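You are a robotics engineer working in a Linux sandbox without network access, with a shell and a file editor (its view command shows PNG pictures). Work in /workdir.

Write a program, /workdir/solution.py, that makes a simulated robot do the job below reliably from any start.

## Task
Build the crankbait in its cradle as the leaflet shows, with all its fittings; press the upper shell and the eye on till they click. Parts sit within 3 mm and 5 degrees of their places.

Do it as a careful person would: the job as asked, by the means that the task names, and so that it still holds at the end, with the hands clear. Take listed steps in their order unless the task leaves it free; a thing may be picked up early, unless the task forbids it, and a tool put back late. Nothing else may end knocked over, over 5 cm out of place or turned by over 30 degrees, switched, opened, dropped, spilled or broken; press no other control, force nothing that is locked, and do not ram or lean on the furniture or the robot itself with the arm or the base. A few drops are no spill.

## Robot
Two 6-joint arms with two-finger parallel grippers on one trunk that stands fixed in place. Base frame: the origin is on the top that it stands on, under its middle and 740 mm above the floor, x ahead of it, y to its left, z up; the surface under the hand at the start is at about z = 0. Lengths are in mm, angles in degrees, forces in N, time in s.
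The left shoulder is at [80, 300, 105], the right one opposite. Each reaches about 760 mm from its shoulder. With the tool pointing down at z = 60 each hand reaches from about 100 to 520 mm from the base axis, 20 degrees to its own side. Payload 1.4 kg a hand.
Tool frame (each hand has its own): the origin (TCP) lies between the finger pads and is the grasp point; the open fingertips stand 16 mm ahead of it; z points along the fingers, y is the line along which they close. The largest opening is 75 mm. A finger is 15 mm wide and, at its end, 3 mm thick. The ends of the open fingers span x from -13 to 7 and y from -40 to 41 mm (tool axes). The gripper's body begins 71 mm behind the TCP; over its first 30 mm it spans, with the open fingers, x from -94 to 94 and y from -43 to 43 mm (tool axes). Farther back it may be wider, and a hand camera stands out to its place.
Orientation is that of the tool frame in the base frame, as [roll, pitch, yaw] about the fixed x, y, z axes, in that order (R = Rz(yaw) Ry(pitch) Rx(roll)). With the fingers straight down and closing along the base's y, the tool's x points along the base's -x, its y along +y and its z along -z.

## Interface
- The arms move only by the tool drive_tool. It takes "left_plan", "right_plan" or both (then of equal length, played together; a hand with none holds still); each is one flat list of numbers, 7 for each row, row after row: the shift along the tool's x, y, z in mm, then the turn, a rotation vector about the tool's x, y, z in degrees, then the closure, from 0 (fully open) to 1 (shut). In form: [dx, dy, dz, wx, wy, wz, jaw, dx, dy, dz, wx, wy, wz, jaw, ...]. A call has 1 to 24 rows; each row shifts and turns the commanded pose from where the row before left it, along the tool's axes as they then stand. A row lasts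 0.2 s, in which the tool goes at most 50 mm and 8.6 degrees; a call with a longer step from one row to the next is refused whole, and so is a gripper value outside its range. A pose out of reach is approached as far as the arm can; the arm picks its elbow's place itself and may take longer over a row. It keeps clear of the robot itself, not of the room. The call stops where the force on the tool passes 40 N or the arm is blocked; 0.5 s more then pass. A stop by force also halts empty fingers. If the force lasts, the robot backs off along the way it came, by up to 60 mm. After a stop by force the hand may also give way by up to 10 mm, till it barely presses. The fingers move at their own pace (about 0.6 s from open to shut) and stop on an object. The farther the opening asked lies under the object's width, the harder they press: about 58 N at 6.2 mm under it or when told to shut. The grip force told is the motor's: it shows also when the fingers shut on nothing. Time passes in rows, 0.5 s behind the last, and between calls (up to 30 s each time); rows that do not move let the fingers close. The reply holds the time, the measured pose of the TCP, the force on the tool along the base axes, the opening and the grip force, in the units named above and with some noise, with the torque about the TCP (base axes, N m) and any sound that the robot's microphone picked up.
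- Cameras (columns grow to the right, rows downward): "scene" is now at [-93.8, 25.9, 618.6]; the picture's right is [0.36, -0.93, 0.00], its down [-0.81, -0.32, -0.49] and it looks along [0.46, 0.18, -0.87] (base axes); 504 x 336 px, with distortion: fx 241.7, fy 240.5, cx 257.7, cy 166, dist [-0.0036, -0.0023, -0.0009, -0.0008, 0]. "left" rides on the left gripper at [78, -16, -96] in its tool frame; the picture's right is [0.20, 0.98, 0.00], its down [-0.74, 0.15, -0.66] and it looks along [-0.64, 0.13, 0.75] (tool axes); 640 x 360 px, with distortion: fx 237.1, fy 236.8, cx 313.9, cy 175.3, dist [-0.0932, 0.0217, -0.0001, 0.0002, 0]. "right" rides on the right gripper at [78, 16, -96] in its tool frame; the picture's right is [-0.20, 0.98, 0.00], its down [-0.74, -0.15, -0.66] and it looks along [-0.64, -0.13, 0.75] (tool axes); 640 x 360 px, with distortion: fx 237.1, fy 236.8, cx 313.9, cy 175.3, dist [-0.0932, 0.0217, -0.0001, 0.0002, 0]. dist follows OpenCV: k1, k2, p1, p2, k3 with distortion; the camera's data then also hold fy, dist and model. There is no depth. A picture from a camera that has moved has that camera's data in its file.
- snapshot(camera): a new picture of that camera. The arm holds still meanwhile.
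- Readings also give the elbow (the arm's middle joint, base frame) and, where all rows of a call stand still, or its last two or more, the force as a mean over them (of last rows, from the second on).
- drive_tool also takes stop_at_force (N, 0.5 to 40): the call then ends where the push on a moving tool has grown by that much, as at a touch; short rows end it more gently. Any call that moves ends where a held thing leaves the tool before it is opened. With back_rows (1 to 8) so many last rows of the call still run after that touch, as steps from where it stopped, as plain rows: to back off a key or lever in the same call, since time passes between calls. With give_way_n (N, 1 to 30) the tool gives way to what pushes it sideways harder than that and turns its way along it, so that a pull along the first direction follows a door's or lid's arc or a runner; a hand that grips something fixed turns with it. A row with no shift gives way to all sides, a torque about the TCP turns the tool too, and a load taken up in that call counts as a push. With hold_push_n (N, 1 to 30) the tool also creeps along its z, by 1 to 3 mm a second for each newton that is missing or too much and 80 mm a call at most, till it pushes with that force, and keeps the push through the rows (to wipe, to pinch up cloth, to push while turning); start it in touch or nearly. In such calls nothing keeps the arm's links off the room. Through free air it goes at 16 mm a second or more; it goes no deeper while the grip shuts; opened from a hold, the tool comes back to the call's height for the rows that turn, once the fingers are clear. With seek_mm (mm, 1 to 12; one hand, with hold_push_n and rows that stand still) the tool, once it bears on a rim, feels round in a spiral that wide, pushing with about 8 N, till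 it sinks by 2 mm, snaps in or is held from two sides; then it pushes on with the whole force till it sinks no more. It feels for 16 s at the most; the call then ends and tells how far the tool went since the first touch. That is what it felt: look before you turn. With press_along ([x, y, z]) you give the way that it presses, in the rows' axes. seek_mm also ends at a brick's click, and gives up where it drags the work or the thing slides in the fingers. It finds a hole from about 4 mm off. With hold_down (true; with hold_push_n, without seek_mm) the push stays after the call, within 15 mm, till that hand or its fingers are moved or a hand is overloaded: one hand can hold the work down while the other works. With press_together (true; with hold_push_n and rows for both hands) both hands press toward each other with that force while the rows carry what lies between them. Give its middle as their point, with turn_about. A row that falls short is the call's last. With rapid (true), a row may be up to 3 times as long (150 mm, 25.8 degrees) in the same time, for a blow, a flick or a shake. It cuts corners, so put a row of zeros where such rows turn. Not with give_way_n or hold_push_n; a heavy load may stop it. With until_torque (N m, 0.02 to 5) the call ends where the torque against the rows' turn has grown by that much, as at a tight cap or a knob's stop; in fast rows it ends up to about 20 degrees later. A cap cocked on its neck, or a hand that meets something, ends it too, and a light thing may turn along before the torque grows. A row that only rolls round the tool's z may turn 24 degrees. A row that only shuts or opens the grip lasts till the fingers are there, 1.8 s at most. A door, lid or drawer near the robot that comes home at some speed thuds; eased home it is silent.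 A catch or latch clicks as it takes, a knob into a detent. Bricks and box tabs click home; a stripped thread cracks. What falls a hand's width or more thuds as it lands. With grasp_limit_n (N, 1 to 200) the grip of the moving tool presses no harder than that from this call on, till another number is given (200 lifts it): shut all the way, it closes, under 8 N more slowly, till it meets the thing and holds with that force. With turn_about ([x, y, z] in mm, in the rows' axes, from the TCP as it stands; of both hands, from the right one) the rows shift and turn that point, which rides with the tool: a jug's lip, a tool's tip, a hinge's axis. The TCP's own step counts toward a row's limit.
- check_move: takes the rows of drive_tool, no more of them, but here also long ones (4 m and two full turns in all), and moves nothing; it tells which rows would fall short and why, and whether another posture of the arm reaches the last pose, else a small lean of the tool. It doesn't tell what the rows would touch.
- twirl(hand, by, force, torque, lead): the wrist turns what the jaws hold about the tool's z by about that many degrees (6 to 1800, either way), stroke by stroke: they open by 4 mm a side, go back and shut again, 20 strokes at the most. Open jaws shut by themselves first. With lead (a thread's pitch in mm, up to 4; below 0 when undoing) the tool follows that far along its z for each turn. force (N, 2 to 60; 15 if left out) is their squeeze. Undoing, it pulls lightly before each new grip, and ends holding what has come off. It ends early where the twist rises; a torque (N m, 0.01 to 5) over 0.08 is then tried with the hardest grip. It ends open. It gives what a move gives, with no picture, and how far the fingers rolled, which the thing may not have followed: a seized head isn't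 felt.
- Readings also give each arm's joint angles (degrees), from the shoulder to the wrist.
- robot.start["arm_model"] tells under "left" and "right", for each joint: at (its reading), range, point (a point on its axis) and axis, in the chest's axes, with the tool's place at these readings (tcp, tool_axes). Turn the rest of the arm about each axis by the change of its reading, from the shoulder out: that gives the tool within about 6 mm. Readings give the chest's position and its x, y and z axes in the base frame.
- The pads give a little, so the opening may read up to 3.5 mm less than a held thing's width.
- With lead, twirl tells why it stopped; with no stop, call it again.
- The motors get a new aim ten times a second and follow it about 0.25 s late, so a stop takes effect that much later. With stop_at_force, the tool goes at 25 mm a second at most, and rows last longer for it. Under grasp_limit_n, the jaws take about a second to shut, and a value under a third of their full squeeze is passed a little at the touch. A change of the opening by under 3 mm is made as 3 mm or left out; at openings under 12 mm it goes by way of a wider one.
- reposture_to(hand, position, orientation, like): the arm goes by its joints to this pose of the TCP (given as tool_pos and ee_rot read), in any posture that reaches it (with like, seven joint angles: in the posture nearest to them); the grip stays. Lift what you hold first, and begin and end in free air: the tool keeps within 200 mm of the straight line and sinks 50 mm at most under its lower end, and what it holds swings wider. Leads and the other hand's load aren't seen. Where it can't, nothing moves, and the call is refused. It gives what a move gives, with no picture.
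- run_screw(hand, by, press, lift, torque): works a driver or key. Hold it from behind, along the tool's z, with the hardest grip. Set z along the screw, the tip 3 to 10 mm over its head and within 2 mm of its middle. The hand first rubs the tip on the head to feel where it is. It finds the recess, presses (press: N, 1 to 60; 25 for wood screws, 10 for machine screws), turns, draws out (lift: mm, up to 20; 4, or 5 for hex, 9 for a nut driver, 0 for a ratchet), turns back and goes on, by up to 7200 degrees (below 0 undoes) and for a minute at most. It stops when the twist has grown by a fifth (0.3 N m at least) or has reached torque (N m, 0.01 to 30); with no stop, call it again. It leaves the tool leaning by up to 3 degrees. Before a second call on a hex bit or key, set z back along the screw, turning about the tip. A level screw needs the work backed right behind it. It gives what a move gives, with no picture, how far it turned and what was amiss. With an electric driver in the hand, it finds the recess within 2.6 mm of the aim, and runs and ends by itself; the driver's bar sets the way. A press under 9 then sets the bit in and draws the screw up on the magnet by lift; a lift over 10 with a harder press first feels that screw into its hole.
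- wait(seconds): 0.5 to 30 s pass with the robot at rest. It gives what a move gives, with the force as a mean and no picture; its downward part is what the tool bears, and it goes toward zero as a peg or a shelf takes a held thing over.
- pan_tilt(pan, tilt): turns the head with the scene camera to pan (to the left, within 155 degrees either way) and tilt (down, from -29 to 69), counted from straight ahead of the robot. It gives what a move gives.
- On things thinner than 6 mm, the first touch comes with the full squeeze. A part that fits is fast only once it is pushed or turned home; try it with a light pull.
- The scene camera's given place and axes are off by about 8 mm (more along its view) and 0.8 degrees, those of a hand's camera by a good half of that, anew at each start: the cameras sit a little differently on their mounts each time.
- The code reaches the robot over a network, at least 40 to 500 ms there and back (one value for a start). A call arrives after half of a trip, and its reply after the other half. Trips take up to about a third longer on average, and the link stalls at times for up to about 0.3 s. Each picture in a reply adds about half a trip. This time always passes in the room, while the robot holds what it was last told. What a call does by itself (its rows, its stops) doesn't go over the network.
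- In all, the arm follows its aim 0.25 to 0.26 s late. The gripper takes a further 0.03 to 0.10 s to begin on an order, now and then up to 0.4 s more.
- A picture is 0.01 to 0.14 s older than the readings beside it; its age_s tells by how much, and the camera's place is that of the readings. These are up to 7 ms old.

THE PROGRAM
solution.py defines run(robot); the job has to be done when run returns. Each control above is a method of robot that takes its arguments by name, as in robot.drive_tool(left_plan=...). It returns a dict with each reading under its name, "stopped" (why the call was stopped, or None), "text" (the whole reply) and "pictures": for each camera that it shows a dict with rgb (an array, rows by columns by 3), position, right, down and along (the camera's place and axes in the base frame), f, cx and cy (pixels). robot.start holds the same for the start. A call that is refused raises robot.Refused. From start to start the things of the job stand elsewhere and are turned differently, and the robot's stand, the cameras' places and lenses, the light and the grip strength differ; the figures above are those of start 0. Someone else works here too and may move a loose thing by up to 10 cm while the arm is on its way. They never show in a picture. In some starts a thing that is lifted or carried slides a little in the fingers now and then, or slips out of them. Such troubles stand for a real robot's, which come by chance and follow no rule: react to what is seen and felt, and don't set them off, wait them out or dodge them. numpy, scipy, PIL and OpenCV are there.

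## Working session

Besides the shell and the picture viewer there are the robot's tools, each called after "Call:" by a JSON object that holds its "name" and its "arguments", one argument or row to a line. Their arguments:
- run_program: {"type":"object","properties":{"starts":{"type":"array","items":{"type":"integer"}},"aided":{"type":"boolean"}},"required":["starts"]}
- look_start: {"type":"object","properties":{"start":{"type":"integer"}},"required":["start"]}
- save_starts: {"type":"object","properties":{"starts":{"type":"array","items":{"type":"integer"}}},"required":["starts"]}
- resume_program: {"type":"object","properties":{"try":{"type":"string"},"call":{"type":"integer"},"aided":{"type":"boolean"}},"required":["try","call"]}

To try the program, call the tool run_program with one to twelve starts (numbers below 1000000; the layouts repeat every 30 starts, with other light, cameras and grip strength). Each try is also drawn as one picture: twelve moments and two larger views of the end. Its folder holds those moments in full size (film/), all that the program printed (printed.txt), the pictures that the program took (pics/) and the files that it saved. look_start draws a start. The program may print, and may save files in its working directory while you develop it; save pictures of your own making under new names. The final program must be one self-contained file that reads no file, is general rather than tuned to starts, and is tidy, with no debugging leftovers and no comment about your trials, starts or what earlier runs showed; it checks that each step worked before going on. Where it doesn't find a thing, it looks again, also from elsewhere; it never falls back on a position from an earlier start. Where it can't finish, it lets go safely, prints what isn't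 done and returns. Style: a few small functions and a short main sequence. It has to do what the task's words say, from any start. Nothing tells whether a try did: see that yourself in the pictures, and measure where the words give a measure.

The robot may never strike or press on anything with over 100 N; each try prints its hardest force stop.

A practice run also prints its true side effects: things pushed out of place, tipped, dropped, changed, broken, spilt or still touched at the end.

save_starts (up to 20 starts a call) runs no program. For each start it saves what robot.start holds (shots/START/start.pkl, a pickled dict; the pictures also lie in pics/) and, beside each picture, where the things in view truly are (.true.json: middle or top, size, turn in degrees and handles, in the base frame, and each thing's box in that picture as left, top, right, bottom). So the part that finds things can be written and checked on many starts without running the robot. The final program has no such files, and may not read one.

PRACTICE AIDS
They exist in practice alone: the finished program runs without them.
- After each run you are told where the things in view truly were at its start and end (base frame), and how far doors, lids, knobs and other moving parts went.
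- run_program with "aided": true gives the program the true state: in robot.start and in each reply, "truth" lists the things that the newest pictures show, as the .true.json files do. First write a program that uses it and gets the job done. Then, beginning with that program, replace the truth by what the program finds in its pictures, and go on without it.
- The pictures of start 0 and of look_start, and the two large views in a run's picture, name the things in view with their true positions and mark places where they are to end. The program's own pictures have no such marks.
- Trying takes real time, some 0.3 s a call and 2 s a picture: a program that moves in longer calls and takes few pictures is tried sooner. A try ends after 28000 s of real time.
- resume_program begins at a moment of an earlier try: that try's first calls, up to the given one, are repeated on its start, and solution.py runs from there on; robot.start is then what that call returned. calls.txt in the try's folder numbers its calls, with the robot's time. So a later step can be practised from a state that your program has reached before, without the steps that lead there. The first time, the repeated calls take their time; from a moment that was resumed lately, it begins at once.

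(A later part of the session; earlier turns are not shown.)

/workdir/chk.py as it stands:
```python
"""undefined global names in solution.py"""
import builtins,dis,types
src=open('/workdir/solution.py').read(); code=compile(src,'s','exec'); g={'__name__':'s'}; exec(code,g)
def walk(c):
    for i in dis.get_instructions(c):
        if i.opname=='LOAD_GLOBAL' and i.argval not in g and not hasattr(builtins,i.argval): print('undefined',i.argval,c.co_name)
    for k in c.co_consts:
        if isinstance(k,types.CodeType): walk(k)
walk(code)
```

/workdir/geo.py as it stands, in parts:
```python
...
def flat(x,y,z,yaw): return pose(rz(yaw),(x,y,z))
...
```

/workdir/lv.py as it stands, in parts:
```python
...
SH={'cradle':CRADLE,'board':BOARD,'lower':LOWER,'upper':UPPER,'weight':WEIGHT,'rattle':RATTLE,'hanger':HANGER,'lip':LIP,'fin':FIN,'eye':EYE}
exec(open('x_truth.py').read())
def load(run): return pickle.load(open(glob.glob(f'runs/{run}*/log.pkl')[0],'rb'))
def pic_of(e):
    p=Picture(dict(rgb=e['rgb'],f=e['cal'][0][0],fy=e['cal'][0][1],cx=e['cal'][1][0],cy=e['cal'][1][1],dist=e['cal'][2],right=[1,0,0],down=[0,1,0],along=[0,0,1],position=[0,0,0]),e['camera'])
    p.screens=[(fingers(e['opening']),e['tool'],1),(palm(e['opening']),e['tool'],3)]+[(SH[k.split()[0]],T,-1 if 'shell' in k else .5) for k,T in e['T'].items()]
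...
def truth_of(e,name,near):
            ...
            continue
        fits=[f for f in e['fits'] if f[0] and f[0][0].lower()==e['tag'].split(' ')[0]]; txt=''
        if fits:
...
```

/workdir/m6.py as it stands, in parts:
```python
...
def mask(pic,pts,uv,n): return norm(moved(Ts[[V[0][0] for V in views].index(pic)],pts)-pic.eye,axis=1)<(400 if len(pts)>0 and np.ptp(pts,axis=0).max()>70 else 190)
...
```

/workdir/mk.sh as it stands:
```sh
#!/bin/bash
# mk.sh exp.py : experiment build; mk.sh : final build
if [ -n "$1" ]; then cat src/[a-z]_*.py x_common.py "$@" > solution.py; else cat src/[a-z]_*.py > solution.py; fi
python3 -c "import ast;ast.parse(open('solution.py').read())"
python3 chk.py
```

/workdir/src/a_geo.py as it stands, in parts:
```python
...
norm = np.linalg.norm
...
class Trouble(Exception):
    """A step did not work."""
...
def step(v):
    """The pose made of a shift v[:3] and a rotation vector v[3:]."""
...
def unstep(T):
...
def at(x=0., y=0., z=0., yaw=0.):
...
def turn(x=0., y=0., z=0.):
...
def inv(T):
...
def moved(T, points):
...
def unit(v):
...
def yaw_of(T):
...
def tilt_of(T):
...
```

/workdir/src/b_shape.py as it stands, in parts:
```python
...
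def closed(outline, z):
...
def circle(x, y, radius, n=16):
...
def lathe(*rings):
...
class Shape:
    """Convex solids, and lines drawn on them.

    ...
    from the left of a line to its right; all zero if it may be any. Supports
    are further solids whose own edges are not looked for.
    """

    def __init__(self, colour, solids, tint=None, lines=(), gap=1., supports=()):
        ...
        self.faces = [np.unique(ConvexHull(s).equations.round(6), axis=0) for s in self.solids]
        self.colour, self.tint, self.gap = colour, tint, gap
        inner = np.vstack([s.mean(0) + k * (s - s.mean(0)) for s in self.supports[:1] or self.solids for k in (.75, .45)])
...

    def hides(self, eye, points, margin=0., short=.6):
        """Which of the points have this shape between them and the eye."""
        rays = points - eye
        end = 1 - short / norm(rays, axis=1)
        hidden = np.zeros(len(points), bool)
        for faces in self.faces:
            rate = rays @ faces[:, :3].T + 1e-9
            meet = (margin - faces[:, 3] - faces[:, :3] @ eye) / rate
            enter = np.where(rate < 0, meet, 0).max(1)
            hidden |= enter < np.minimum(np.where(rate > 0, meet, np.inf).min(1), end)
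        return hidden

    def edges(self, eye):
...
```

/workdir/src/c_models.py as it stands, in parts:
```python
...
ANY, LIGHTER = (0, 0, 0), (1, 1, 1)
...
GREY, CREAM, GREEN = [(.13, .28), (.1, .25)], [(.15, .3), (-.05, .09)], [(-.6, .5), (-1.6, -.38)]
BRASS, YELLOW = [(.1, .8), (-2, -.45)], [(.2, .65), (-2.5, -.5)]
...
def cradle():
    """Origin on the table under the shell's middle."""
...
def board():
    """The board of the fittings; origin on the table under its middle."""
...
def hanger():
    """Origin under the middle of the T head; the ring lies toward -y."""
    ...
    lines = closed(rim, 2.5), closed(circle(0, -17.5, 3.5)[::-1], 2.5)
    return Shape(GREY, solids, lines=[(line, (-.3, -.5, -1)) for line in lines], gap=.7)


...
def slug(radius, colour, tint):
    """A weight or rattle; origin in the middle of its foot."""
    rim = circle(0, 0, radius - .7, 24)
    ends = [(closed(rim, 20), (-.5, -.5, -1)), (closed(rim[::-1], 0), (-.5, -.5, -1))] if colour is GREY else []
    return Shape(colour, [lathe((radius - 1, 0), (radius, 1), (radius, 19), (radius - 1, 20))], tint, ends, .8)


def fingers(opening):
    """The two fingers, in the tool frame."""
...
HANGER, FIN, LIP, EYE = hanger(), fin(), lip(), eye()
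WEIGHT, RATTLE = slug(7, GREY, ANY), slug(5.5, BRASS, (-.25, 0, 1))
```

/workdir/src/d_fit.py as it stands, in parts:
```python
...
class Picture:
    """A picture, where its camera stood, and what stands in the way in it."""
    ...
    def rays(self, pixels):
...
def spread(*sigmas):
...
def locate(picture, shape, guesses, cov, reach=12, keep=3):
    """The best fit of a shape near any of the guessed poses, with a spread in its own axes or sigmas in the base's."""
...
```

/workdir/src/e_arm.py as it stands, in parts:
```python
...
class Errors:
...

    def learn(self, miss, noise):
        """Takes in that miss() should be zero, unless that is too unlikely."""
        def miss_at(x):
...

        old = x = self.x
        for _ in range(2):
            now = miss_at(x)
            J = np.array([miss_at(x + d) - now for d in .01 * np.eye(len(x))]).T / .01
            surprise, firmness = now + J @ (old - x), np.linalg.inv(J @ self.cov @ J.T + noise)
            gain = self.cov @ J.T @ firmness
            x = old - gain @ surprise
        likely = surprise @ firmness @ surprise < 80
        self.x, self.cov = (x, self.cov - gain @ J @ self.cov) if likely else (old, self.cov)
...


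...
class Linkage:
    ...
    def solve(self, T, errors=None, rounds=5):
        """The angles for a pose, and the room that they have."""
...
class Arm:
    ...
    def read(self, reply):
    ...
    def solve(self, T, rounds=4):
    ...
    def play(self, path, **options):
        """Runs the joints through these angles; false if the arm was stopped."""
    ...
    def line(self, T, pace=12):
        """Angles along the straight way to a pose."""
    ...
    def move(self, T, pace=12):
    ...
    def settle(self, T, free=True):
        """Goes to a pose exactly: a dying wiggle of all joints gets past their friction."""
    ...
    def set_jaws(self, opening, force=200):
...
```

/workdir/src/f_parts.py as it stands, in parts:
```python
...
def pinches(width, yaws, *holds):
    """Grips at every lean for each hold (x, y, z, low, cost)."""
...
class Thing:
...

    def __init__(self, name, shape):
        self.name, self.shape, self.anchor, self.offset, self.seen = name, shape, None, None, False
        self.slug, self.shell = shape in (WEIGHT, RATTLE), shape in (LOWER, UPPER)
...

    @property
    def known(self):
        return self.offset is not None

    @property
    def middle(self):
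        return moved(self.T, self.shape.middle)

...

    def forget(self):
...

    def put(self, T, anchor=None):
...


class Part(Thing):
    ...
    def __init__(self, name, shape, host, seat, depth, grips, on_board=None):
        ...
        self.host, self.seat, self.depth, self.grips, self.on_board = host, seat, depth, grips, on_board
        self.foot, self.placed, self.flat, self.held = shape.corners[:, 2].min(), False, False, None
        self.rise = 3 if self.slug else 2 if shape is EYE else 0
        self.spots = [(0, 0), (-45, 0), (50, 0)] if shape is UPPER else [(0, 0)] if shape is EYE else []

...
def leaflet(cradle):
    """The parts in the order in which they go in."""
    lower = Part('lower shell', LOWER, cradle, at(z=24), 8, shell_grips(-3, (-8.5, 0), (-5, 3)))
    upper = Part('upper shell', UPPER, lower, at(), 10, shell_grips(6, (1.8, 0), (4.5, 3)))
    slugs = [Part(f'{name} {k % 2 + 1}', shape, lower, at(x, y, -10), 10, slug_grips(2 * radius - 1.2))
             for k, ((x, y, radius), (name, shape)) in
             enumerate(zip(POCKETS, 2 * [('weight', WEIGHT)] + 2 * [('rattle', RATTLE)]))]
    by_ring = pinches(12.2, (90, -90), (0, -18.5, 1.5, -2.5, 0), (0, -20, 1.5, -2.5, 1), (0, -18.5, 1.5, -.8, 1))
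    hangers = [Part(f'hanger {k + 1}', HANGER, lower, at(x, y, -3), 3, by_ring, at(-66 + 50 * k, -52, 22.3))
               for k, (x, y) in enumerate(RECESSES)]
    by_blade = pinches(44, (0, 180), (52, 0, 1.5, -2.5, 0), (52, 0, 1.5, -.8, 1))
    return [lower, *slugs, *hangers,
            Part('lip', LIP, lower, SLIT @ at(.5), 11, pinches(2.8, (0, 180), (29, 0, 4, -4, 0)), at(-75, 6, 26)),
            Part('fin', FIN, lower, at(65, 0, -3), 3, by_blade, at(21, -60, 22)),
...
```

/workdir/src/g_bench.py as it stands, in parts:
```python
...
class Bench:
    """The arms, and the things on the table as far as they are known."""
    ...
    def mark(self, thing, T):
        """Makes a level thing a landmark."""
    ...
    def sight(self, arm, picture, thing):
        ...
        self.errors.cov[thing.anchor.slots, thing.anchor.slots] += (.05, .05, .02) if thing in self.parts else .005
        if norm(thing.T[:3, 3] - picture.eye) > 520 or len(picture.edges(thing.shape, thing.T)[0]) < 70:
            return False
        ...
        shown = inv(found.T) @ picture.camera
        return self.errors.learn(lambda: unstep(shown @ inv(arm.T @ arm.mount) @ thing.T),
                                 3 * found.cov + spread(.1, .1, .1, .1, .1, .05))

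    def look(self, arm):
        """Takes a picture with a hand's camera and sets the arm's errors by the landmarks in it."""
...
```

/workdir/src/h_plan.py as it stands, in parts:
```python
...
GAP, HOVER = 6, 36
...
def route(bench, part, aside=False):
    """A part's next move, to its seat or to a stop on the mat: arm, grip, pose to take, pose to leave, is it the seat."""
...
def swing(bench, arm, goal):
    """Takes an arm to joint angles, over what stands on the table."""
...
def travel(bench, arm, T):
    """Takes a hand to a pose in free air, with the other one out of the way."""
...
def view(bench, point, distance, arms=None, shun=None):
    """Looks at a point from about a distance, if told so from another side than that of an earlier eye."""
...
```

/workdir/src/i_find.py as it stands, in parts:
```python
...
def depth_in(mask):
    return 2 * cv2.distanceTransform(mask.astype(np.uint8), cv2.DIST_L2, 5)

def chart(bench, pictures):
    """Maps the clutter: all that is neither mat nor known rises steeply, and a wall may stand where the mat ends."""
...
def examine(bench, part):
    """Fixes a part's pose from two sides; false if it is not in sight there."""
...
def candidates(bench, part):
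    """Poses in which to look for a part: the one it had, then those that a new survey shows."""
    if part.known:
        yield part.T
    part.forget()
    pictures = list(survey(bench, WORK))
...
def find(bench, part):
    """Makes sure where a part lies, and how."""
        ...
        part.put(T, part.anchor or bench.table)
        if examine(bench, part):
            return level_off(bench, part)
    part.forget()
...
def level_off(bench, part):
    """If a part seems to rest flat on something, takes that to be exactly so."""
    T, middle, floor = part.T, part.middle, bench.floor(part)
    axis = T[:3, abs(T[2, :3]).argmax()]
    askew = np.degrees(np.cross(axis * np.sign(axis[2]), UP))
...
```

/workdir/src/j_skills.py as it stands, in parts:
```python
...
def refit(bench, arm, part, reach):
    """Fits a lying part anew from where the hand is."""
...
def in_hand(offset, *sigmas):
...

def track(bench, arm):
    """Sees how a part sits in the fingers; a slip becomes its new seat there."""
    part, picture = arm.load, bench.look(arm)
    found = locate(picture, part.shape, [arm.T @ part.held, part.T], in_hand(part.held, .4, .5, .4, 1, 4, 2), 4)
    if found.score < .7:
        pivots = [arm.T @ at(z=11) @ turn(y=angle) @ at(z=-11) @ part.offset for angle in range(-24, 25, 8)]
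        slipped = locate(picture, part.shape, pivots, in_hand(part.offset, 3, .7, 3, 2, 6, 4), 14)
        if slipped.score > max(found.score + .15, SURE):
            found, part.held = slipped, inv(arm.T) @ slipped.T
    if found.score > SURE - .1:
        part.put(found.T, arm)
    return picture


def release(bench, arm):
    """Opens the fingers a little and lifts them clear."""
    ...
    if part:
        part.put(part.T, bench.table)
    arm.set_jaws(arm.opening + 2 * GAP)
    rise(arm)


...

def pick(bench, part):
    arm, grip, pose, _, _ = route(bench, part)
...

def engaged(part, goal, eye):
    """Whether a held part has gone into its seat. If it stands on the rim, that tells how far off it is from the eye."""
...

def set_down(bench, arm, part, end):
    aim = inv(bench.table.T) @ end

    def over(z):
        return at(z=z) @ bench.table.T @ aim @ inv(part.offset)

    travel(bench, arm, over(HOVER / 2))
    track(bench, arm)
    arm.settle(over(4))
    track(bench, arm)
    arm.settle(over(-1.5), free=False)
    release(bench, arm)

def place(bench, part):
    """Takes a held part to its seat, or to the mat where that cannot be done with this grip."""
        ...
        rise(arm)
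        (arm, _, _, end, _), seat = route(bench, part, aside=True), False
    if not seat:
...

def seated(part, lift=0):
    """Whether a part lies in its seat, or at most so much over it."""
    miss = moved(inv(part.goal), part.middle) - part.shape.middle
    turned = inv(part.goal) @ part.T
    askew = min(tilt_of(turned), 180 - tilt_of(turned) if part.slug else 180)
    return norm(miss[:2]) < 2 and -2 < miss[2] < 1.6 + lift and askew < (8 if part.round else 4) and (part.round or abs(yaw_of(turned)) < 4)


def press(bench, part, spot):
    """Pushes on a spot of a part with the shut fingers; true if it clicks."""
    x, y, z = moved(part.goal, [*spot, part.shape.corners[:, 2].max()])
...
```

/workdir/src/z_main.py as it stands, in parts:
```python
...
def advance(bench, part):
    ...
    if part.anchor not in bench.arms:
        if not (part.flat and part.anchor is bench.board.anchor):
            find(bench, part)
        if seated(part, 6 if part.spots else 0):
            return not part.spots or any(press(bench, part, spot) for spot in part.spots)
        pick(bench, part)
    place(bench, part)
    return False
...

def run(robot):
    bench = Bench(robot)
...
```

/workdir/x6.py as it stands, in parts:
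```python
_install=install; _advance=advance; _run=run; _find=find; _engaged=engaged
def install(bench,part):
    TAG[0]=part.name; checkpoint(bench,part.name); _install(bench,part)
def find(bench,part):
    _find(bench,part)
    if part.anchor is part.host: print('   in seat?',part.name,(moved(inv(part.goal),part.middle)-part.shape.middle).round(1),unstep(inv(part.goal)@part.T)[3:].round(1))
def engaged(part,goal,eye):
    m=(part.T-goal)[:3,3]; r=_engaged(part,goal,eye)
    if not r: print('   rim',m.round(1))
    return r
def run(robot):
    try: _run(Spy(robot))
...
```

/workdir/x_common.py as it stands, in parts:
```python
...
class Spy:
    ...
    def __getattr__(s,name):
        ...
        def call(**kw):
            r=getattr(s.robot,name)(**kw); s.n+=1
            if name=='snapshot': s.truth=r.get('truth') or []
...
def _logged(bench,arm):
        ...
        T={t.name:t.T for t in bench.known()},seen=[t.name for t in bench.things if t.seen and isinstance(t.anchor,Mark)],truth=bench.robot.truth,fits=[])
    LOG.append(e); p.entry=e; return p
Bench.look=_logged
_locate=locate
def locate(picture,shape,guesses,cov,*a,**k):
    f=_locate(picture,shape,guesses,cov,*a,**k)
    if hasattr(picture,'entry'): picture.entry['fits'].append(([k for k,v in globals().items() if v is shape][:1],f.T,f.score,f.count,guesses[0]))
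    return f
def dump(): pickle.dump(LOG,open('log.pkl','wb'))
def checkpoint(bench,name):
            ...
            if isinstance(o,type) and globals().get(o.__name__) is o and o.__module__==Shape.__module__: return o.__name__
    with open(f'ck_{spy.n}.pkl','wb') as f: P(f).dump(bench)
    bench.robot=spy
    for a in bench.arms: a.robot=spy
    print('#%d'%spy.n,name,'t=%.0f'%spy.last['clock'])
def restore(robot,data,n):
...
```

View /workdir/v/a.png

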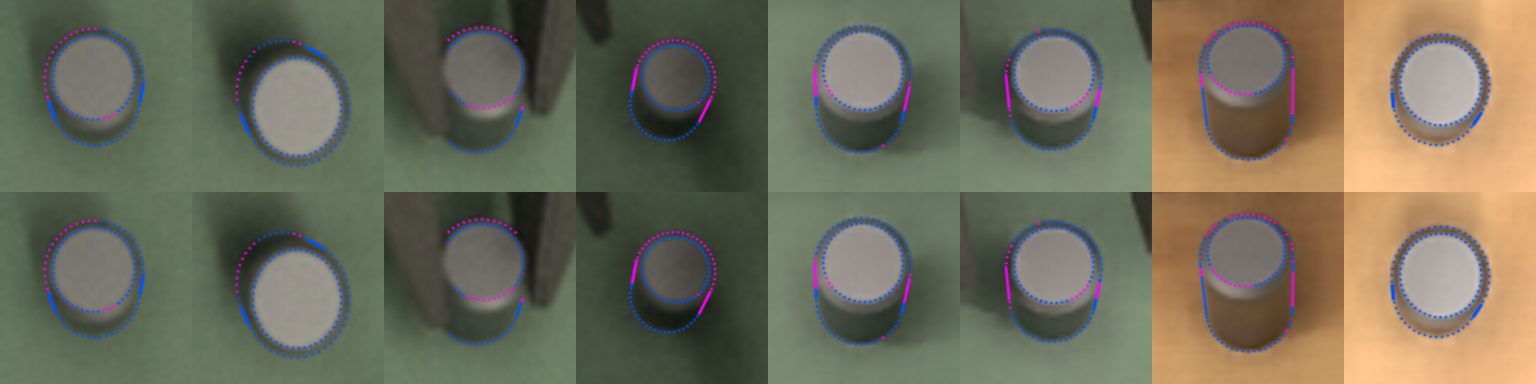

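```bash
cd /workdir && cat > h1.py <<'E'
from lv import *
exec(open('src/j_skills.py').read())
def hang(t,both=False):
    S=hanger(); S.marks=[(p,w,np.tile(t,(len(p),1))) for p,w,_ in S.marks]; return S
VS=[('old',HANGER),('any',hang(ANY))]
for run in('016_start3',):
  held=None
  for e in load(run):
    if e['kind']!='look' or not e['tag'].startswith('hanger'): continue
    c=[t for t in e['truth'] if t['name']=='lure cradle']
    if c: G=e['T']['cradle']@inv(at(*c[0]['centre'][:2],0,c[0]['yaw'])@at(-12))
    if e['where'].startswith('pick'): held=None; continue
    if not e['where'].startswith(('track','refit')): continue
    p=pic_of(e); p.screens=[s for s in p.screens if s[0] is not HANGER]
    t=truth_of(e,e['tag'],e['tool'][:3,3])
    if t is None or t['tilt']>3 : continue
    if e['where'].startswith('refit'): T=e['T'][e['tag']]; cov=spread(2,2,.1,.1,.1,3)
    else:
        if held is None: held=inv(e['tool'])@e['T'][e['tag']]
        T=e['tool']@held; cov=spread(.7,.5,.1,.1,.1,2)
    out=''
    for n,S in VS:
        f=locate(p,S,[T],cov,3); out+=' | %s s%.2f d%s yaw %.1f'%(n,f.score,unstep(inv(T)@f.T)[:2].round(1),yaw_of(f.T)-yaw_of(G))
    if e['n']<560: print(e['n'],e['where'][:5],'true',t['yaw'],t['tilt'],'prior %.1f'%(yaw_of(T)-yaw_of(G)),out)
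E
python3 h1.py
```

```text
375 refit true -96.0 0 prior -96.6  | old s0.65 d[ 0.  -0.4] yaw -97.1 | any s0.97 d[-0.1 -0.3] yaw -96.8
377 refit true -96.0 0 prior -96.9  | old s0.53 d[0.2 0.1] yaw -96.6 | any s0.96 d[0.2 0.1] yaw -96.3
381 track true -94.0 2 prior -96.6  | old s0.35 d[-0.8 -1.3] yaw -96.5 | any s0.34 d[-0.9  0.5] yaw -94.0
388 track true 0.0 2 prior -3.1  | old s0.61 d[-0.8  0.6] yaw -1.3 | any s0.77 d[-0.8  0.5] yaw -1.0
391 track true -2.0 2 prior -5.1  | old s0.74 d[-0.9  0.4] yaw -3.3 | any s0.88 d[-1.   0.5] yaw -3.0
400 refit true -2.0 0 prior -2.4  | old s0.76 d[-0.3 -1.3] yaw -2.2 | any s0.76 d[-0.3 -1.3] yaw -2.2
402 refit true -2.0 0 prior -2.2  | old s0.90 d[-0.  -0.4] yaw -2.1 | any s0.89 d[-0.  -0.4] yaw -2.1
406 track true -4.0 1 prior -2.0  | old s0.85 d[0.1 0.1] yaw -3.6 | any s0.92 d[0.1 0.1] yaw -3.6
409 track true -4.0 1 prior -2.0  | old s0.67 d[0.1 0.1] yaw -3.5 | any s0.86 d[0.2 0.2] yaw -3.6
411 track true -3.0 3 prior -1.0  | old s0.90 d[0.1 0.1] yaw -2.6 | any s0.95 d[0.1 0.1] yaw -2.5
417 track true -4.0 3 prior -3.0  | old s0.60 d[ 0.2 -0.1] yaw -4.7 | any s0.71 d[ 0.1 -0.1] yaw -4.4
419 track true -4.0 1 prior -3.0  | old s0.53 d[ 0.1 -0.1] yaw -4.5 | any s0.56 d[-0.2 -0.1] yaw -3.5
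463 refit true -1.0 0 prior -1.2  | old s0.62 d[-0.1  0.1] yaw -0.9 | any s0.62 d[-0.1  0.1] yaw -0.9
465 refit true -1.0 0 prior -0.9  | old s0.86 d[0.1 0.1] yaw -1.3 | any s0.86 d[0.1 0.1] yaw -1.3
469 track true 0.0 0 prior -1.7  | old s0.98 d[-0.6  0.2] yaw -0.6 | any s0.98 d[-0.6  0.2] yaw -0.6
472 track true -4.0 1 prior -5.3  | old s0.97 d[-0.4  0.2] yaw -4.4 | any s0.98 d[-0.4  0.2] yaw -4.4
474 track true -3.0 0 prior -4.9  | old s0.99 d[-0.6  0.2] yaw -3.6 | any s0.99 d[-0.6  0.2] yaw -3.6
480 track true -4.0 0 prior -5.2  | old s0.77 d[-0.4  0.3] yaw -4.4 | any s0.77 d[-0.4  0.3] yaw -4.4
482 track true -4.0 0 prior -5.1  | old s0.78 d[-0.4  0.2] yaw -4.4 | any s0.78 d[-0.4  0.2] yaw -4.4
485 track true -4.0 1 prior -5.1  | old s0.76 d[-0.4  0.3] yaw -4.3 | any s0.76 d[-0.4  0.3] yaw -4.3
488 track true -4.0 1 prior -4.9  | old s0.79 d[-0.4  0.2] yaw -4.1 | any s0.79 d[-0.4  0.2] yaw -4.2
494 track true -4.0 0 prior -5.0  | old s0.53 d[-0.2  0.4] yaw -4.8 | any s0.57 d[-0.1  2.7] yaw -6.1
496 track true -4.0 0 prior -4.8  | old s0.56 d[-0.1  0.7] yaw -5.3 | any s0.64 d[-0.3  2.7] yaw -4.0
502 track true -4.0 0 prior -5.4  | old s0.41 d[ 0.  -0.8] yaw -5.7 | any s0.59 d[ 0.2 -0.9] yaw -6.1
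504 track true -6.0 1 prior -6.7  | old s0.44 d[-0.1 -1. ] yaw -6.9 | any s0.55 d[-0.3 -0.9] yaw -6.4
511 track true -2.0 0 prior -2.7  | old s0.26 d[-1.4  0.3] yaw -6.5 | any s0.48 d[-0.5 -1.2] yaw -4.1
513 track true -2.0 2 prior -2.8  | old s0.47 d[-0.3 -0.6] yaw -2.0 | any s0.56 d[-0.2  0.2] yaw -2.5
523 refit true -2.0 0 prior -2.5  | old s0.72 d[-0.2  0.1] yaw -1.8 | any s0.72 d[-0.2  0.1] yaw -1.8
525 refit true -2.0 0 prior -1.8  | old s0.92 d[0.1 0. ] yaw -2.4 | any s0.92 d[0.1 0. ] yaw -2.4
529 track true -4.0 0 prior -2.5  | old s0.98 d[0.3 0.1] yaw -4.2 | any s0.98 d[0.3 0.1] yaw -4.2
532 track true -2.0 1 prior -0.4  | old s0.80 d[ 0.3 -0. ] yaw -1.5 | any s0.94 d[0.3 0. ] yaw -1.6
534 track true -2.0 0 prior -0.5  | old s0.98 d[ 0.2 -0. ] yaw -1.9 | any s0.98 d[ 0.2 -0. ] yaw -1.9
544 refit true -2.0 0 prior -1.9  | old s0.63 d[-0.2  0.1] yaw -1.5 | any s0.63 d[-0.2  0.1] yaw -1.5
546 refit true -2.0 0 prior -1.5  | old s0.95 d[0.1 0.1] yaw -2.1 | any s0.95 d[0.1 0.1] yaw -2.1
550 track true -3.0 0 prior -2.1  | old s0.99 d[0.3 0.1] yaw -3.4 | any s0.99 d[0.3 0.1] yaw -3.5
553 track true -4.0 1 prior -3.0  | old s0.94 d[0.3 0.2] yaw -4.6 | any s0.94 d[0.3 0.2] yaw -4.6
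555 track true -4.0 0 prior -2.7  | old s0.98 d[0.2 0.1] yaw -3.8 | any s0.98 d[0.2 0.1] yaw -3.8
557 track true -4.0 1 prior -3.0  | old s0.97 d[0.2 0.2] yaw -4.1 | any s0.97 d[0.2 0.2] yaw -4.1
```

```bash
cd /workdir
python3 - <<'E'
import re
def sub(f,a,b,n=1):
    s=open(f).read(); assert s.count(a)>=1,(f,a); open(f,'w').write(s.replace(a,b,n))
f='src/c_models.py'
sub(f,"lines=[(line, (-.3, -.5, -1)) for line in lines], gap=.7)","lines=[(line, ANY) for line in lines], gap=.7)")
sub(f,"""    rim = circle(0, 0, radius - .7, 24)
    ends = [(closed(rim, 20), (-.5, -.5, -1)), (closed(rim[::-1], 0), (-.5, -.5, -1))] if colour is GREY else []
    return Shape(colour, [lathe((radius - 1, 0), (radius, 1), (radius, 19), (radius - 1, 20))], tint, ends, .8)
""","""    rim = circle(0, 0, radius - 1.15, 24)
    ends = [(closed(rim, 20), (-.5, -.5, -1)), (closed(rim[::-1], 0), (-.5, -.5, -1))] if colour is GREY else []
    shape = Shape(colour, [lathe((radius - 1, 0), (radius, 1), (radius, 19), (radius - 1, 20))], tint, ends, .8)
    shape.sunk = Shape(colour, [lathe((radius + .6, 10.5), (radius, 19), (radius - 1, 20))], tint, gap=.8)
    return shape
""")
sub(f,"slug(7, GREY, ANY)","slug(6.9, GREY, LIGHTER)")
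f='src/b_shape.py'
sub(f,"self.colour, self.tint, self.gap = colour, tint, gap","self.colour, self.tint, self.gap, self.sunk = colour, tint, gap, self")
sub(f,"are further solids whose own edges are not looked for.","are further solids whose own edges are not looked for. Sunk is the shape that\n    shows of it in its seat.")
f='src/f_parts.py'
sub(f,"self.name, self.shape, self.anchor, self.offset, self.seen = name, shape, None, None, False","self.name, self.whole, self.host, self.anchor, self.offset, self.seen = name, shape, None, None, None, False")
sub(f,"""    @property
    def known(self):""","""    @property
    def shape(self):
        return self.whole.sunk if self.anchor is self.host else self.whole

    @property
    def known(self):""")
sub(f,"self.whole.sunk if self.anchor is self.host else self.whole","self.whole.sunk if self.host and self.anchor is self.host else self.whole")
sub(f,"        self.spots =","        self.shiny = shape.colour in (GREY, BRASS)\n        self.corner = {HANGER: ((8, 3), (1, 1), (-10, 6)), FIN: ((0, 6.5), (-1, 1), (-6, -10))}.get(shape)\n        self.spots =")
sub(f,"self.foot, self.placed, self.flat, self.held = shape.corners[:, 2].min(), False, False, None","self.foot, self.placed, self.flat = shape.corners[:, 2].min(), False, False")
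sub(f,"at(x, y, -10), 10, slug_grips","at(x, y, -10.5), 10.5, slug_grips")
sub(f,"(0, -18.5, 1.5, -.8, 1))","(0, -18.5, 1.5, -.6, 2),\n                      (0, -18.5, 1.5, .3, 4))")
sub(f,"(52, 0, 1.5, -.8, 1))","(52, 0, 1.5, -.6, 2), (52, 0, 1.5, .3, 4))")
sub(f,"pinches(2.8, (0, 180), (29, 0, 4, -4, 0))","pinches(2.8, (0, 180), (14, 0, 7, 2, 0), (29, 0, 4, -4, 1))")
f='src/i_find.py'
sub(f,"return 2 * cv2.distanceTransform(mask.astype(np.uint8), cv2.DIST_L2, 5)","return 2 * np.minimum(cv2.distanceTransform(mask.astype(np.uint8), cv2.DIST_L2, 5), 1000)")
sub(f,"""    if part.known:
        yield part.T
    part.forget()""","""    if part.anchor is part.host:
        yield part.T
        part.put(part.T, bench.table)
    if part.known:
        yield part.T
    part.forget()""")
sub(f,"""        if examine(bench, part):
            return level_off(bench, part)""","""        if examine(bench, part):
            return""")
sub(f,"""    T, middle, floor = part.T, part.middle, bench.floor(part)
""","""    part.put(part.T, bench.table)
    T, middle, floor = part.T, part.middle, bench.floor(part)
""")
f='src/j_skills.py'
s=open(f).read()
a=s.index("def track("); b=s.index("def release(")
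s=s[:a]+'''def track(bench, arm):
    """Sees how a part sits in the fingers. Shiny parts mirror false edges, so it takes more to move them."""
    part, picture = arm.load, bench.look(arm)
    cov = spread(.7, .7, .1, .1, .1, 2) if part.shiny else in_hand(part.offset, .4, .5, .4, 1, 3, 2)
    found = fit([(picture, part.shape)], part.T, cov, (2.5, 2, 1.5))
    if found.score < .75:
        pivots = [arm.T @ at(z=11) @ turn(y=angle) @ at(z=-11) @ part.offset for angle in range(-24, 25, 8)]
        slid = locate(picture, part.shape, pivots, in_hand(part.offset, 3, .7, 3, 2, 6, 4), 14)
        found = slid if slid.score > found.score + (.25 if part.shiny else .1) else found
    if found.score > .62:
        part.put(found.T, arm)
    return picture


'''+s[b:]
a=s.index("def pick("); b=s.index("def set_down(")
s=s[:a]+'''def descend(arm, T):
    """Goes down to a pose, and makes up for how far the hand lags."""
    lag = 0
    for _ in range(3):
        arm.move(at(z=-lag) @ T, 5)
        if arm.T[2, 3] - T[2, 3] < .7:
            break
        lag += min(arm.T[2, 3] - T[2, 3], 1.5)


def pick(bench, part):
    arm, grip, pose, _, _ = route(bench, part)
    part.put(pose, part.anchor)
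    arm.set_jaws(grip.width + 2 * GAP)
    travel(bench, arm, at(z=HOVER) @ part.T @ grip.T)
    refit(bench, arm, part, 20)
    arm.settle(at(z=18) @ part.T @ grip.T)
    refit(bench, arm, part, 8)
    descend(arm, part.T @ grip.T)
    arm.set_jaws(0, 45)
    if not .4 * grip.width < arm.opening or abs(arm.opening - grip.width + 1.5) > (7 if part.shell else 3):
        release(bench, arm)
        raise Trouble(f'the fingers missed the {part.name}')
    bench.look(arm)
    part.offset = step(unstep(inv(arm.T) @ part.T @ grip.T) * [1, 0, 1, 0, 1, 0]) @ inv(grip.T)
    part.anchor, part.flat, arm.load, arm.gripping = arm, False, part, arm.opening
    rise(arm)
    track(bench, arm)


class Seat:
    """The place that a held part goes to, and the tool poses over it."""

    def __init__(self, part, anchor, T):
        self.part, self.anchor, self.offset = part, anchor, inv(anchor.T) @ T

    @property
    def T(self):
        return self.anchor.T @ self.offset

    def over(self, z, shift=(0, 0), tilt=np.eye(4)):
        return at(*shift, z) @ self.T @ tilt @ inv(self.part.offset)

    def miss(self):
        return (self.part.T - self.T)[:3, 3]


def watch(bench, arm):
    return bench.look(arm) if arm.load.shiny else track(bench, arm)


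def line_up(bench, arm, seat, *place):
    """Brings a held part to a place over its seat, till the camera shows it there."""
    for _ in range(3):
        arm.settle(seat.over(*place))
        watch(bench, arm)
        if norm((seat.over(*place) - arm.T)[:2, 3]) < .7:
            break


def hook_in(bench, arm, part, seat):
    """Dips one corner of a T head into its recess, slides it into the corner there, and lays it flat."""
    corner, way, angles = part.corner
    tilt, way = at(*corner) @ turn(*angles) @ inv(at(*corner)), seat.T[:2, :2] @ way
    if arm.solve(seat.over(0, way, tilt))[1] < 1:
        return work_in(bench, arm, part, seat)
    line_up(bench, arm, seat, part.depth + 3, -2 * way, tilt)
    descend(arm, seat.over(part.depth - .7, -2 * way, tilt))
    bench.look(arm)
    arm.move(seat.over(0, 2 * way, tilt), 1.5)
    bench.look(arm)
    arm.settle(seat.over(-.5), free=False)
    watch(bench, arm)
    return part.shiny or seat.miss()[2] < part.depth - 1.5


def work_in(bench, arm, part, seat):
    """Lowers a part into its seat with a wiggle, and feels for the way in if it stands on the rim."""
    line_up(bench, arm, seat, part.depth + 4)
    shift = (2.5, 0) if part.name == 'rattle 2' and not hasattr(part, 'tried') else (0, 0)
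    part.tried = True
    arm.move(seat.over(part.depth, shift), 2)
    arm.settle(seat.over(max(part.depth - 5, part.rise - 1.5), shift), free=False)
    eye = watch(bench, arm).eye
    if seat.miss()[2] > part.depth - 1.6 and not part.corner:
        print('   rim', part.name, seat.miss().round(1))
        ray = unit(part.T[:3, 3] - eye)
        part.put(at(*ray * np.clip(.7 * (part.depth - seat.miss()[2]) / ray[2], -2, 2)) @ part.T, arm)
        arm.play([arm.aim + arm.trim] * 2, hold_push_n=8, seek_mm=4, press_along=(-arm.T[2, :3]).tolist())
        watch(bench, arm)
        print('   sought', seat.miss().round(1))
    if seat.miss()[2] < part.depth - 1.6 and part.depth > 5:
        arm.settle(seat.over(part.rise - 1.5), free=False)
        watch(bench, arm)
    print('   end', part.name, seat.miss().round(1))
    return seat.miss()[2] < max(part.depth - 4, 1.4 + part.rise)


def insert(bench, arm, part, end):
    """Brings a held part over its seat and puts it in; false if it will not go."""
    seat = Seat(part, part.host, at(z=-part.rise) @ end)
    for _ in range(3):
        travel(bench, arm, seat.over(HOVER))
        track(bench, arm)
        if not (bench.cradle.seen or bench.parts[0].seen):
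            return False
        if (hook_in if part.corner and part.name != 'hanger 1' else work_in)(bench, arm, part, seat):
            release(bench, arm)
            part.put(part.goal, part.host)
            return True
        rise(arm)
    return False


'''+s[b:]
a=s.index("def set_down("); b=s.index("def place(")
s=s[:a]+'''def set_down(bench, arm, part, end):
    seat = Seat(part, bench.table, end)
    travel(bench, arm, seat.over(HOVER / 2))
    track(bench, arm)
    arm.settle(seat.over(4))
    track(bench, arm)
    arm.settle(seat.over(-1.5), free=False)
    release(bench, arm)


'''+s[b:]
s=s.replace("""        rise(arm)
        (arm, _, _, end, _), seat""","""        (arm, _, _, end, _), seat""")
a=s.index("def seated("); b=s.index("def press(")
s=s[:a]+'''def seated(part, lift=0):
    """Whether a part lies in its seat, or at most so much over it."""
    turned = inv(part.goal) @ part.T
    miss, askew = moved(turned, part.shape.middle) - part.shape.middle, tilt_of(turned)
    if part.slug:
        return norm(miss[:2]) < 2.5 and abs(miss[2]) < 4 and min(askew, 180 - askew) < 20
    return norm(miss[:2]) < 2 and -2 < miss[2] < 1.6 + lift and askew < (8 if part.round else 4) and (part.round or abs(yaw_of(turned)) < 4)


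'''+s[b:]
open(f,'w').write(s)
f='src/z_main.py'
sub(f,"""        if not (part.flat and part.anchor is bench.board.anchor):
            find(bench, part)
        if seated(part, 6 if part.spots else 0):
            return not part.spots or any(press(bench, part, spot) for spot in part.spots)
        pick(bench, part)""","""        if not (part.flat and part.anchor is bench.board.anchor):
            find(bench, part)
            if seated(part, 6 if part.spots else 0):
                return not part.spots or any(press(bench, part, spot) for spot in part.spots)
            level_off(bench, part)
        pick(bench, part)""")
s=open('x6.py').read()
s=s.replace("; _engaged=engaged","")
a=s.index("def engaged"); b=s.index("def run(")
s=s[:a]+s[b:]
s=s.replace("    TAG[0]=part.name; checkpoint(bench,part.name); _install(bench,part)","    TAG[0]=part.name; checkpoint(bench,part.name); _install(bench,part)")
s=s.replace("    if part.anchor is part.host: print(","    if part.anchor is part.host and (part.spots or not seated(part)): print(")
open('x6.py','w').write(s)
s=open('x_common.py').read()
s=s.replace("            r=getattr(s.robot,name)(**kw); s.n+=1","            if s.n>=CAP: raise RuntimeError('cap')\n            r=getattr(s.robot,name)(**kw); s.n+=1").replace("LOG=[];","CAP=470; LOG=[];")
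s=s.replace("""_locate=locate
def locate(picture,shape,guesses,cov,*a,**k):
    f=_locate(picture,shape,guesses,cov,*a,**k)
    if hasattr(picture,'entry'): picture.entry['fits'].append(([k for k,v in globals().items() if v is shape][:1],f.T,f.score,f.count,guesses[0]))
    return f""","""_locate=locate; _fit=fit
WSUNK,RSUNK=WEIGHT.sunk,RATTLE.sunk
def note(picture,shape,f,guess):
    if hasattr(picture,'entry'): picture.entry['fits'].append(([k for k,v in globals().items() if v is shape][:1],f.T,f.score,f.count,guess))
    return f
def locate(picture,shape,guesses,cov,*a,**k): return note(picture,shape,_locate(picture,shape,guesses,cov,*a,**k),guesses[0])
def fit(views,T,*a,**k):
    import sys
    f=_fit(views,T,*a,**k)
    return note(*views[0],f,T) if sys._getframe(1).f_code.co_name=='track' else f""")
s=s.replace("    LOG.append(e); p.entry=e; return p","    LOG.append(e); p.entry=e; e['rgb']=cv2.imencode('.png',e['rgb'])[1]; return p")
s=s.replace("    with open(f'ck_{spy.n}.pkl','wb') as f: P(f).dump(bench)","    import io,zlib; f=io.BytesIO(); P(f).dump(bench); open(f'ck_{spy.n}.z','wb').write(zlib.compress(f.getvalue()))")
s=s.replace("    print('#%d'%spy.n,name,'t=%.0f'%spy.last['clock'])","    print('#%d'%spy.n,name)")
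open('x_common.py','w').write(s)
s=open('lv.py').read()
s=s.replace("    p=Picture(dict(rgb=e['rgb'],","    p=Picture(dict(rgb=e['rgb'] if e['rgb'].ndim==3 else cv2.imdecode(e['rgb'],1),")
s=s.replace("exec(open('x_truth.py').read())","exec(open('x_truth.py').read()); WSUNK,RSUNK=WEIGHT.sunk,RATTLE.sunk")
s=s.replace("f[0][0].lower()==e['tag'].split(' ')[0]]","{'WSUNK':'WEIGHT','RSUNK':'RATTLE'}.get(f[0][0],f[0][0]).lower()==e['tag'].split(' ')[0]]")
open('lv.py','w').write(s)
E
grep -n "part.held\|\.held" src/*.py; ./mk.sh x6.py; df -h /workdir | tail -1; du -sh runs
```

```text
/dev/vda        252G  2.8G   79G   4% /
1.3G	runs
```

```bash
cd /workdir && sed -i "s/SLIT @ at(.5), 11/SLIT @ at(1.2), 11/" src/f_parts.py && cat > pf.py <<'E'
from lv import *
import time,cProfile,pstats
st=pickle.load(open('shots/3/start.pkl','rb'))
class R: start=st
b=Bench(R); L=load('016_start3')
e=[e for e in L if e['kind']=='look' and e['n']==386][0]
b.mark(b.cradle,e['T']['cradle']); b.mark(b.board,e['T']['board']); b.table=b.cradle.anchor
for p in b.parts:
    if p.name in e['T']: p.put(e['T'][p.name],b.table)
b.mark(b.parts[0],e['T']['lower shell']); chart(b,[]); b.clutter*=0
arm=b.arms[1]; arm.q=e['q']; arm.aim=arm.q; b.arms[0].parked=True
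def snap():
    p=pic_of(e); return p
arm.snapshot=snap; arm.mount=inv(arm.T)@e['camera']
travel=lambda *a:None
def T(name,f):
    t=time.process_time(); f(); print(name,'%.2f'%(time.process_time()-t))
T('snap',snap); T('ground',b.ground); T('look',lambda:b.look(arm)); T('look',lambda:b.look(arm))
T('view',lambda:view(b,b.cradle.middle,150)); T('route h',lambda:route(b,b.parts[6])); T('route w',lambda:route(b,b.parts[1]))
arm.play=lambda *a,**k:True
T('swing',lambda:swing(b,arm,arm.q+5)); T('line',lambda:arm.line(at(z=20)@arm.T))
T('locate',lambda:locate(snap(),HANGER,[b.parts[5].T],(1,1,1,1,1,1),14))
cProfile.run("b.look(arm);b.look(arm);view(b,b.cradle.middle,150);swing(b,arm,arm.q+5)",'/tmp/p'); pstats.Stats('/tmp/p').sort_stats('cumtime').print_stats(28)
E
python3 pf.py | cut -c1-150
```

```text
snap 0.05
ground 0.15
look 0.95
look 0.84Traceback (most recent call last):
  File "/workdir/pf.py", line 19, in <module>
    T('view',lambda:view(b,b.cradle.middle,150)); T('route h',lambda:route(b,b.parts[6])); T('route w',lambda:route(b,b.parts[1]))
    ~^^^^^^^^^^^^^^^^^^^^^^^^^^^^^^^^^^^^^^^^^^^
  File "/workdir/pf.py", line 17, in T
    t=time.process_time(); f(); print(name,'%.2f'%(time.process_time()-t))
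                           ~^^
  File "/workdir/pf.py", line 19, in <lambda>
    T('view',lambda:view(b,b.cradle.middle,150)); T('route h',lambda:route(b,b.parts[6])); T('route w',lambda:route(b,b.parts[1]))
                    ~~~~^^^^^^^^^^^^^^^^^^^^^^^
  File "/workdir/src/h_plan.py", line 146, in view
    travel(bench, arm, T)
    ~~~~~~^^^^^^^^^^^^^^^
  File "/workdir/src/h_plan.py", line 127, in travel
    swing(bench, arm, arm.solve(T)[0])
    ~~~~~^^^^^^^^^^^^^^^^^^^^^^^^^^^^^
  File "/workdir/src/h_plan.py", line 114, in swing
    if not arm.play(np.array([np.interp(marks, rows, angles) for angles in path.T]).T):
           ~~~~~~~~^^^^^^^^^^^^^^^^^^^^^^^^^^^^^^^^^^^^^^^^^^^^^^^^^^^^^^^^^^^^^^^^^^^
  File "/workdir/src/e_arm.py", line 176, in play
    reply = self.robot.drive_tool(**{self.side + '_plan': rows[k:k + 24].ravel().tolist()}, **options)
            ^^^^^^^^^^^^^^^^^^^^^
AttributeError: type object 'R' has no attribute 'drive_tool'
```

```bash
cd /workdir && sed -i "s/^travel=lambda.*/for a in b.arms: a.play=lambda *a,**k:True\nb.arms[0].snapshot=snap/" pf.py && python3 pf.py | cut -c1-130
```

```text
snap 0.06
ground 0.16
look 0.91
look 0.86
view 1.77
route h 0.18
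route w 0.45
swing 0.18
line 0.01
locate 0.14
Sun Dec 27 13:33:54 2026    /tmp/p

         790989 function calls (790683 primitive calls) in 3.850 seconds

   Ordered by: cumulative time
   List reduced from 319 to 28 due to restriction <28>

   ncalls  tottime  percall  cumtime  percall filename:lineno(function)
        1    0.000    0.000    3.850    3.850 {built-in method builtins.exec}
        1    0.001    0.001    3.849    3.849 <string>:1(<module>)
        3    0.000    0.000    3.058    1.019 /workdir/src/g_bench.py:87(look)
       39    0.002    0.000    2.740    0.070 /workdir/src/g_bench.py:72(sight)
        1    0.006    0.006    1.674    1.674 /workdir/src/h_plan.py:130(view)
       12    0.000    0.000    1.386    0.116 /workdir/src/d_fit.py:183(locate)
      111    0.009    0.000    1.238    0.011 /workdir/src/d_fit.py:66(edges)
       12    0.022    0.002    1.131    0.094 /workdir/src/d_fit.py:135(fit)
       12    0.009    0.001    0.996    0.083 /workdir/src/e_arm.py:39(learn)
     1680    0.002    0.000    0.984    0.001 /workdir/src/e_arm.py:41(miss_at)
     1680    0.015    0.000    0.982    0.001 /workdir/src/g_bench.py:84(<lambda>)
     2406    0.547    0.000    0.909    0.000 /workdir/src/b_shape.py:58(hides)
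      135    0.019    0.000    0.883    0.007 /workdir/src/d_fit.py:57(shows)
     1898    0.074    0.000    0.715    0.000 /workdir/src/e_arm.py:95(pose)
     1822    0.005    0.000    0.579    0.000 /workdir/src/e_arm.py:150(pose)
     1806    0.002    0.000    0.570    0.000 /workdir/src/e_arm.py:153(T)
    30531    0.438    0.000    0.438    0.000 {method 'reduce' of 'numpy.ufunc' objects}
       18    0.032    0.002    0.425    0.024 /workdir/src/h_plan.py:31(effort)
     1820    0.112    0.000    0.402    0.000 /workdir/src/a_geo.py:36(unstep)
      111    0.029    0.000    0.365    0.003 /workdir/src/b_shape.py:70(edges)
     3796    0.255    0.000    0.363    0.000 /workdir/src/e_arm.py:86(chain)
        3    0.009    0.003    0.269    0.090 /workdir/src/g_bench.py:51(ground)
8790/8484    0.009    0.000    0.264    0.000 {built-in method builtins.sorted}
       24    0.000    0.000    0.255    0.011 /workdir/src/d_fit.py:185(<genexpr>)
       12    0.011    0.001    0.255    0.021 /workdir/src/d_fit.py:164(slide)
       73    0.004    0.000    0.248    0.003 /workdir/src/e_arm.py:117(solve)
       42    0.002    0.000    0.237    0.006 /workdir/src/g_bench.py:65(stage)
```

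```bash
cd /workdir && python3 - <<'E'
def sub(f,a,b,n=1):
    s=open(f).read(); assert s.count(a)>=1,(f,a); open(f,'w').write(s.replace(a,b,n))
sub('src/b_shape.py','''        rays = points - eye
        end = 1 - short / norm(rays, axis=1)
        hidden = np.zeros(len(points), bool)
        for faces in self.faces:
            rate = rays @ faces[:, :3].T + 1e-9
            meet = (margin - faces[:, 3] - faces[:, :3] @ eye) / rate
            enter = np.where(rate < 0, meet, 0).max(1)
            hidden |= enter < np.minimum(np.where(rate > 0, meet, np.inf).min(1), end)
        return hidden
''','''        hidden, rays = np.zeros(len(points), bool), points - eye
        length = norm(rays, axis=1)
        for faces, (centre, radius) in zip(self.faces, self.balls):
            toward = centre - eye
            near = toward @ toward - (rays @ toward / length) ** 2 < (radius + 2 * abs(margin)) ** 2
            if near.any():
                rate = rays[near] @ faces[:, :3].T + 1e-9
                meet = (margin - faces[:, 3] - faces[:, :3] @ eye) / rate
                enter, leave = np.where(rate < 0, meet, 0).max(1), np.where(rate > 0, meet, np.inf).min(1)
                hidden[near] |= enter < np.minimum(leave, 1 - short / length[near])
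        return hidden
''')
sub('src/b_shape.py',"        self.colour, self.tint,","        self.balls = [(s.mean(0), norm(s - s.mean(0), axis=1).max()) for s in self.solids]\n        self.colour, self.tint,")
sub('src/e_arm.py','''    def learn(self, miss, noise):
        """Takes in that miss() should be zero, unless that is too unlikely."""''','''    def learn(self, miss, slots, noise):
        """Takes in that miss(), which depends on these slots, should be zero, unless that is too unlikely."""''')
sub('src/e_arm.py','''        old = x = self.x
        for _ in range(2):
            now = miss_at(x)
            J = np.array([miss_at(x + d) - now for d in .01 * np.eye(len(x))]).T / .01
            surprise, firmness = now + J @ (old - x), np.linalg.inv(J @ self.cov @ J.T + noise)
            gain = self.cov @ J.T @ firmness
            x = old - gain @ surprise
''','''        old, J = self.x, np.zeros((6, len(self.x)))
        now = miss_at(old)
        J[:, slots] = np.array([miss_at(old + d) - now for d in .01 * np.eye(len(old))[slots]]).T / .01
        firmness = np.linalg.inv(J @ self.cov @ J.T + noise)
        gain, x = self.cov @ J.T @ firmness, old
        for _ in range(3):
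            surprise = miss_at(x) + J @ (old - x)
            x = old - gain @ surprise
''')
sub('src/g_bench.py','''@ thing.T),
''','''@ thing.T),
                                 np.r_[arm.slots, thing.anchor.slots],
''')
sub('src/g_bench.py',"""        if norm(thing.T[:3, 3] - picture.eye) > 520 or""","""        if norm(thing.T[:3, 3] - picture.eye) > 520 or""")
E
python3 pf.py | cut -c1-130 | head -34
```

```text
snap 0.05
ground 0.16
look 0.52
look 0.46
view 1.30
route h 0.16
route w 0.49
swing 0.17
line 0.01
locate 0.13
Sun Dec 27 13:34:20 2026    /tmp/p

         507750 function calls (507444 primitive calls) in 2.602 seconds

   Ordered by: cumulative time
   List reduced from 319 to 28 due to restriction <28>

   ncalls  tottime  percall  cumtime  percall filename:lineno(function)
        1    0.000    0.000    2.602    2.602 {built-in method builtins.exec}
        1    0.001    0.001    2.602    2.602 <string>:1(<module>)
        3    0.000    0.000    1.846    0.615 /workdir/src/g_bench.py:88(look)
       39    0.002    0.000    1.522    0.039 /workdir/src/g_bench.py:72(sight)
        1    0.006    0.006    1.197    1.197 /workdir/src/h_plan.py:130(view)
       12    0.000    0.000    1.035    0.086 /workdir/src/d_fit.py:183(locate)
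       12    0.024    0.002    0.839    0.070 /workdir/src/d_fit.py:135(fit)
      111    0.009    0.000    0.743    0.007 /workdir/src/d_fit.py:66(edges)
      135    0.019    0.000    0.411    0.003 /workdir/src/d_fit.py:57(shows)
     2406    0.261    0.000    0.396    0.000 /workdir/src/b_shape.py:59(hides)
       18    0.032    0.002    0.384    0.021 /workdir/src/h_plan.py:31(effort)
      111    0.030    0.000    0.331    0.003 /workdir/src/b_shape.py:73(edges)
      662    0.030    0.000    0.317    0.000 /workdir/src/e_arm.py:96(pose)
        3    0.011    0.004    0.268    0.089 /workdir/src/g_bench.py:51(ground)
       12    0.004    0.000    0.256    0.021 /workdir/src/e_arm.py:39(learn)
      444    0.001    0.000    0.252    0.001 /workdir/src/e_arm.py:41(miss_at)
```

```bash
cd /workdir && ./mk.sh x6.py
```

```text
(no output)
```

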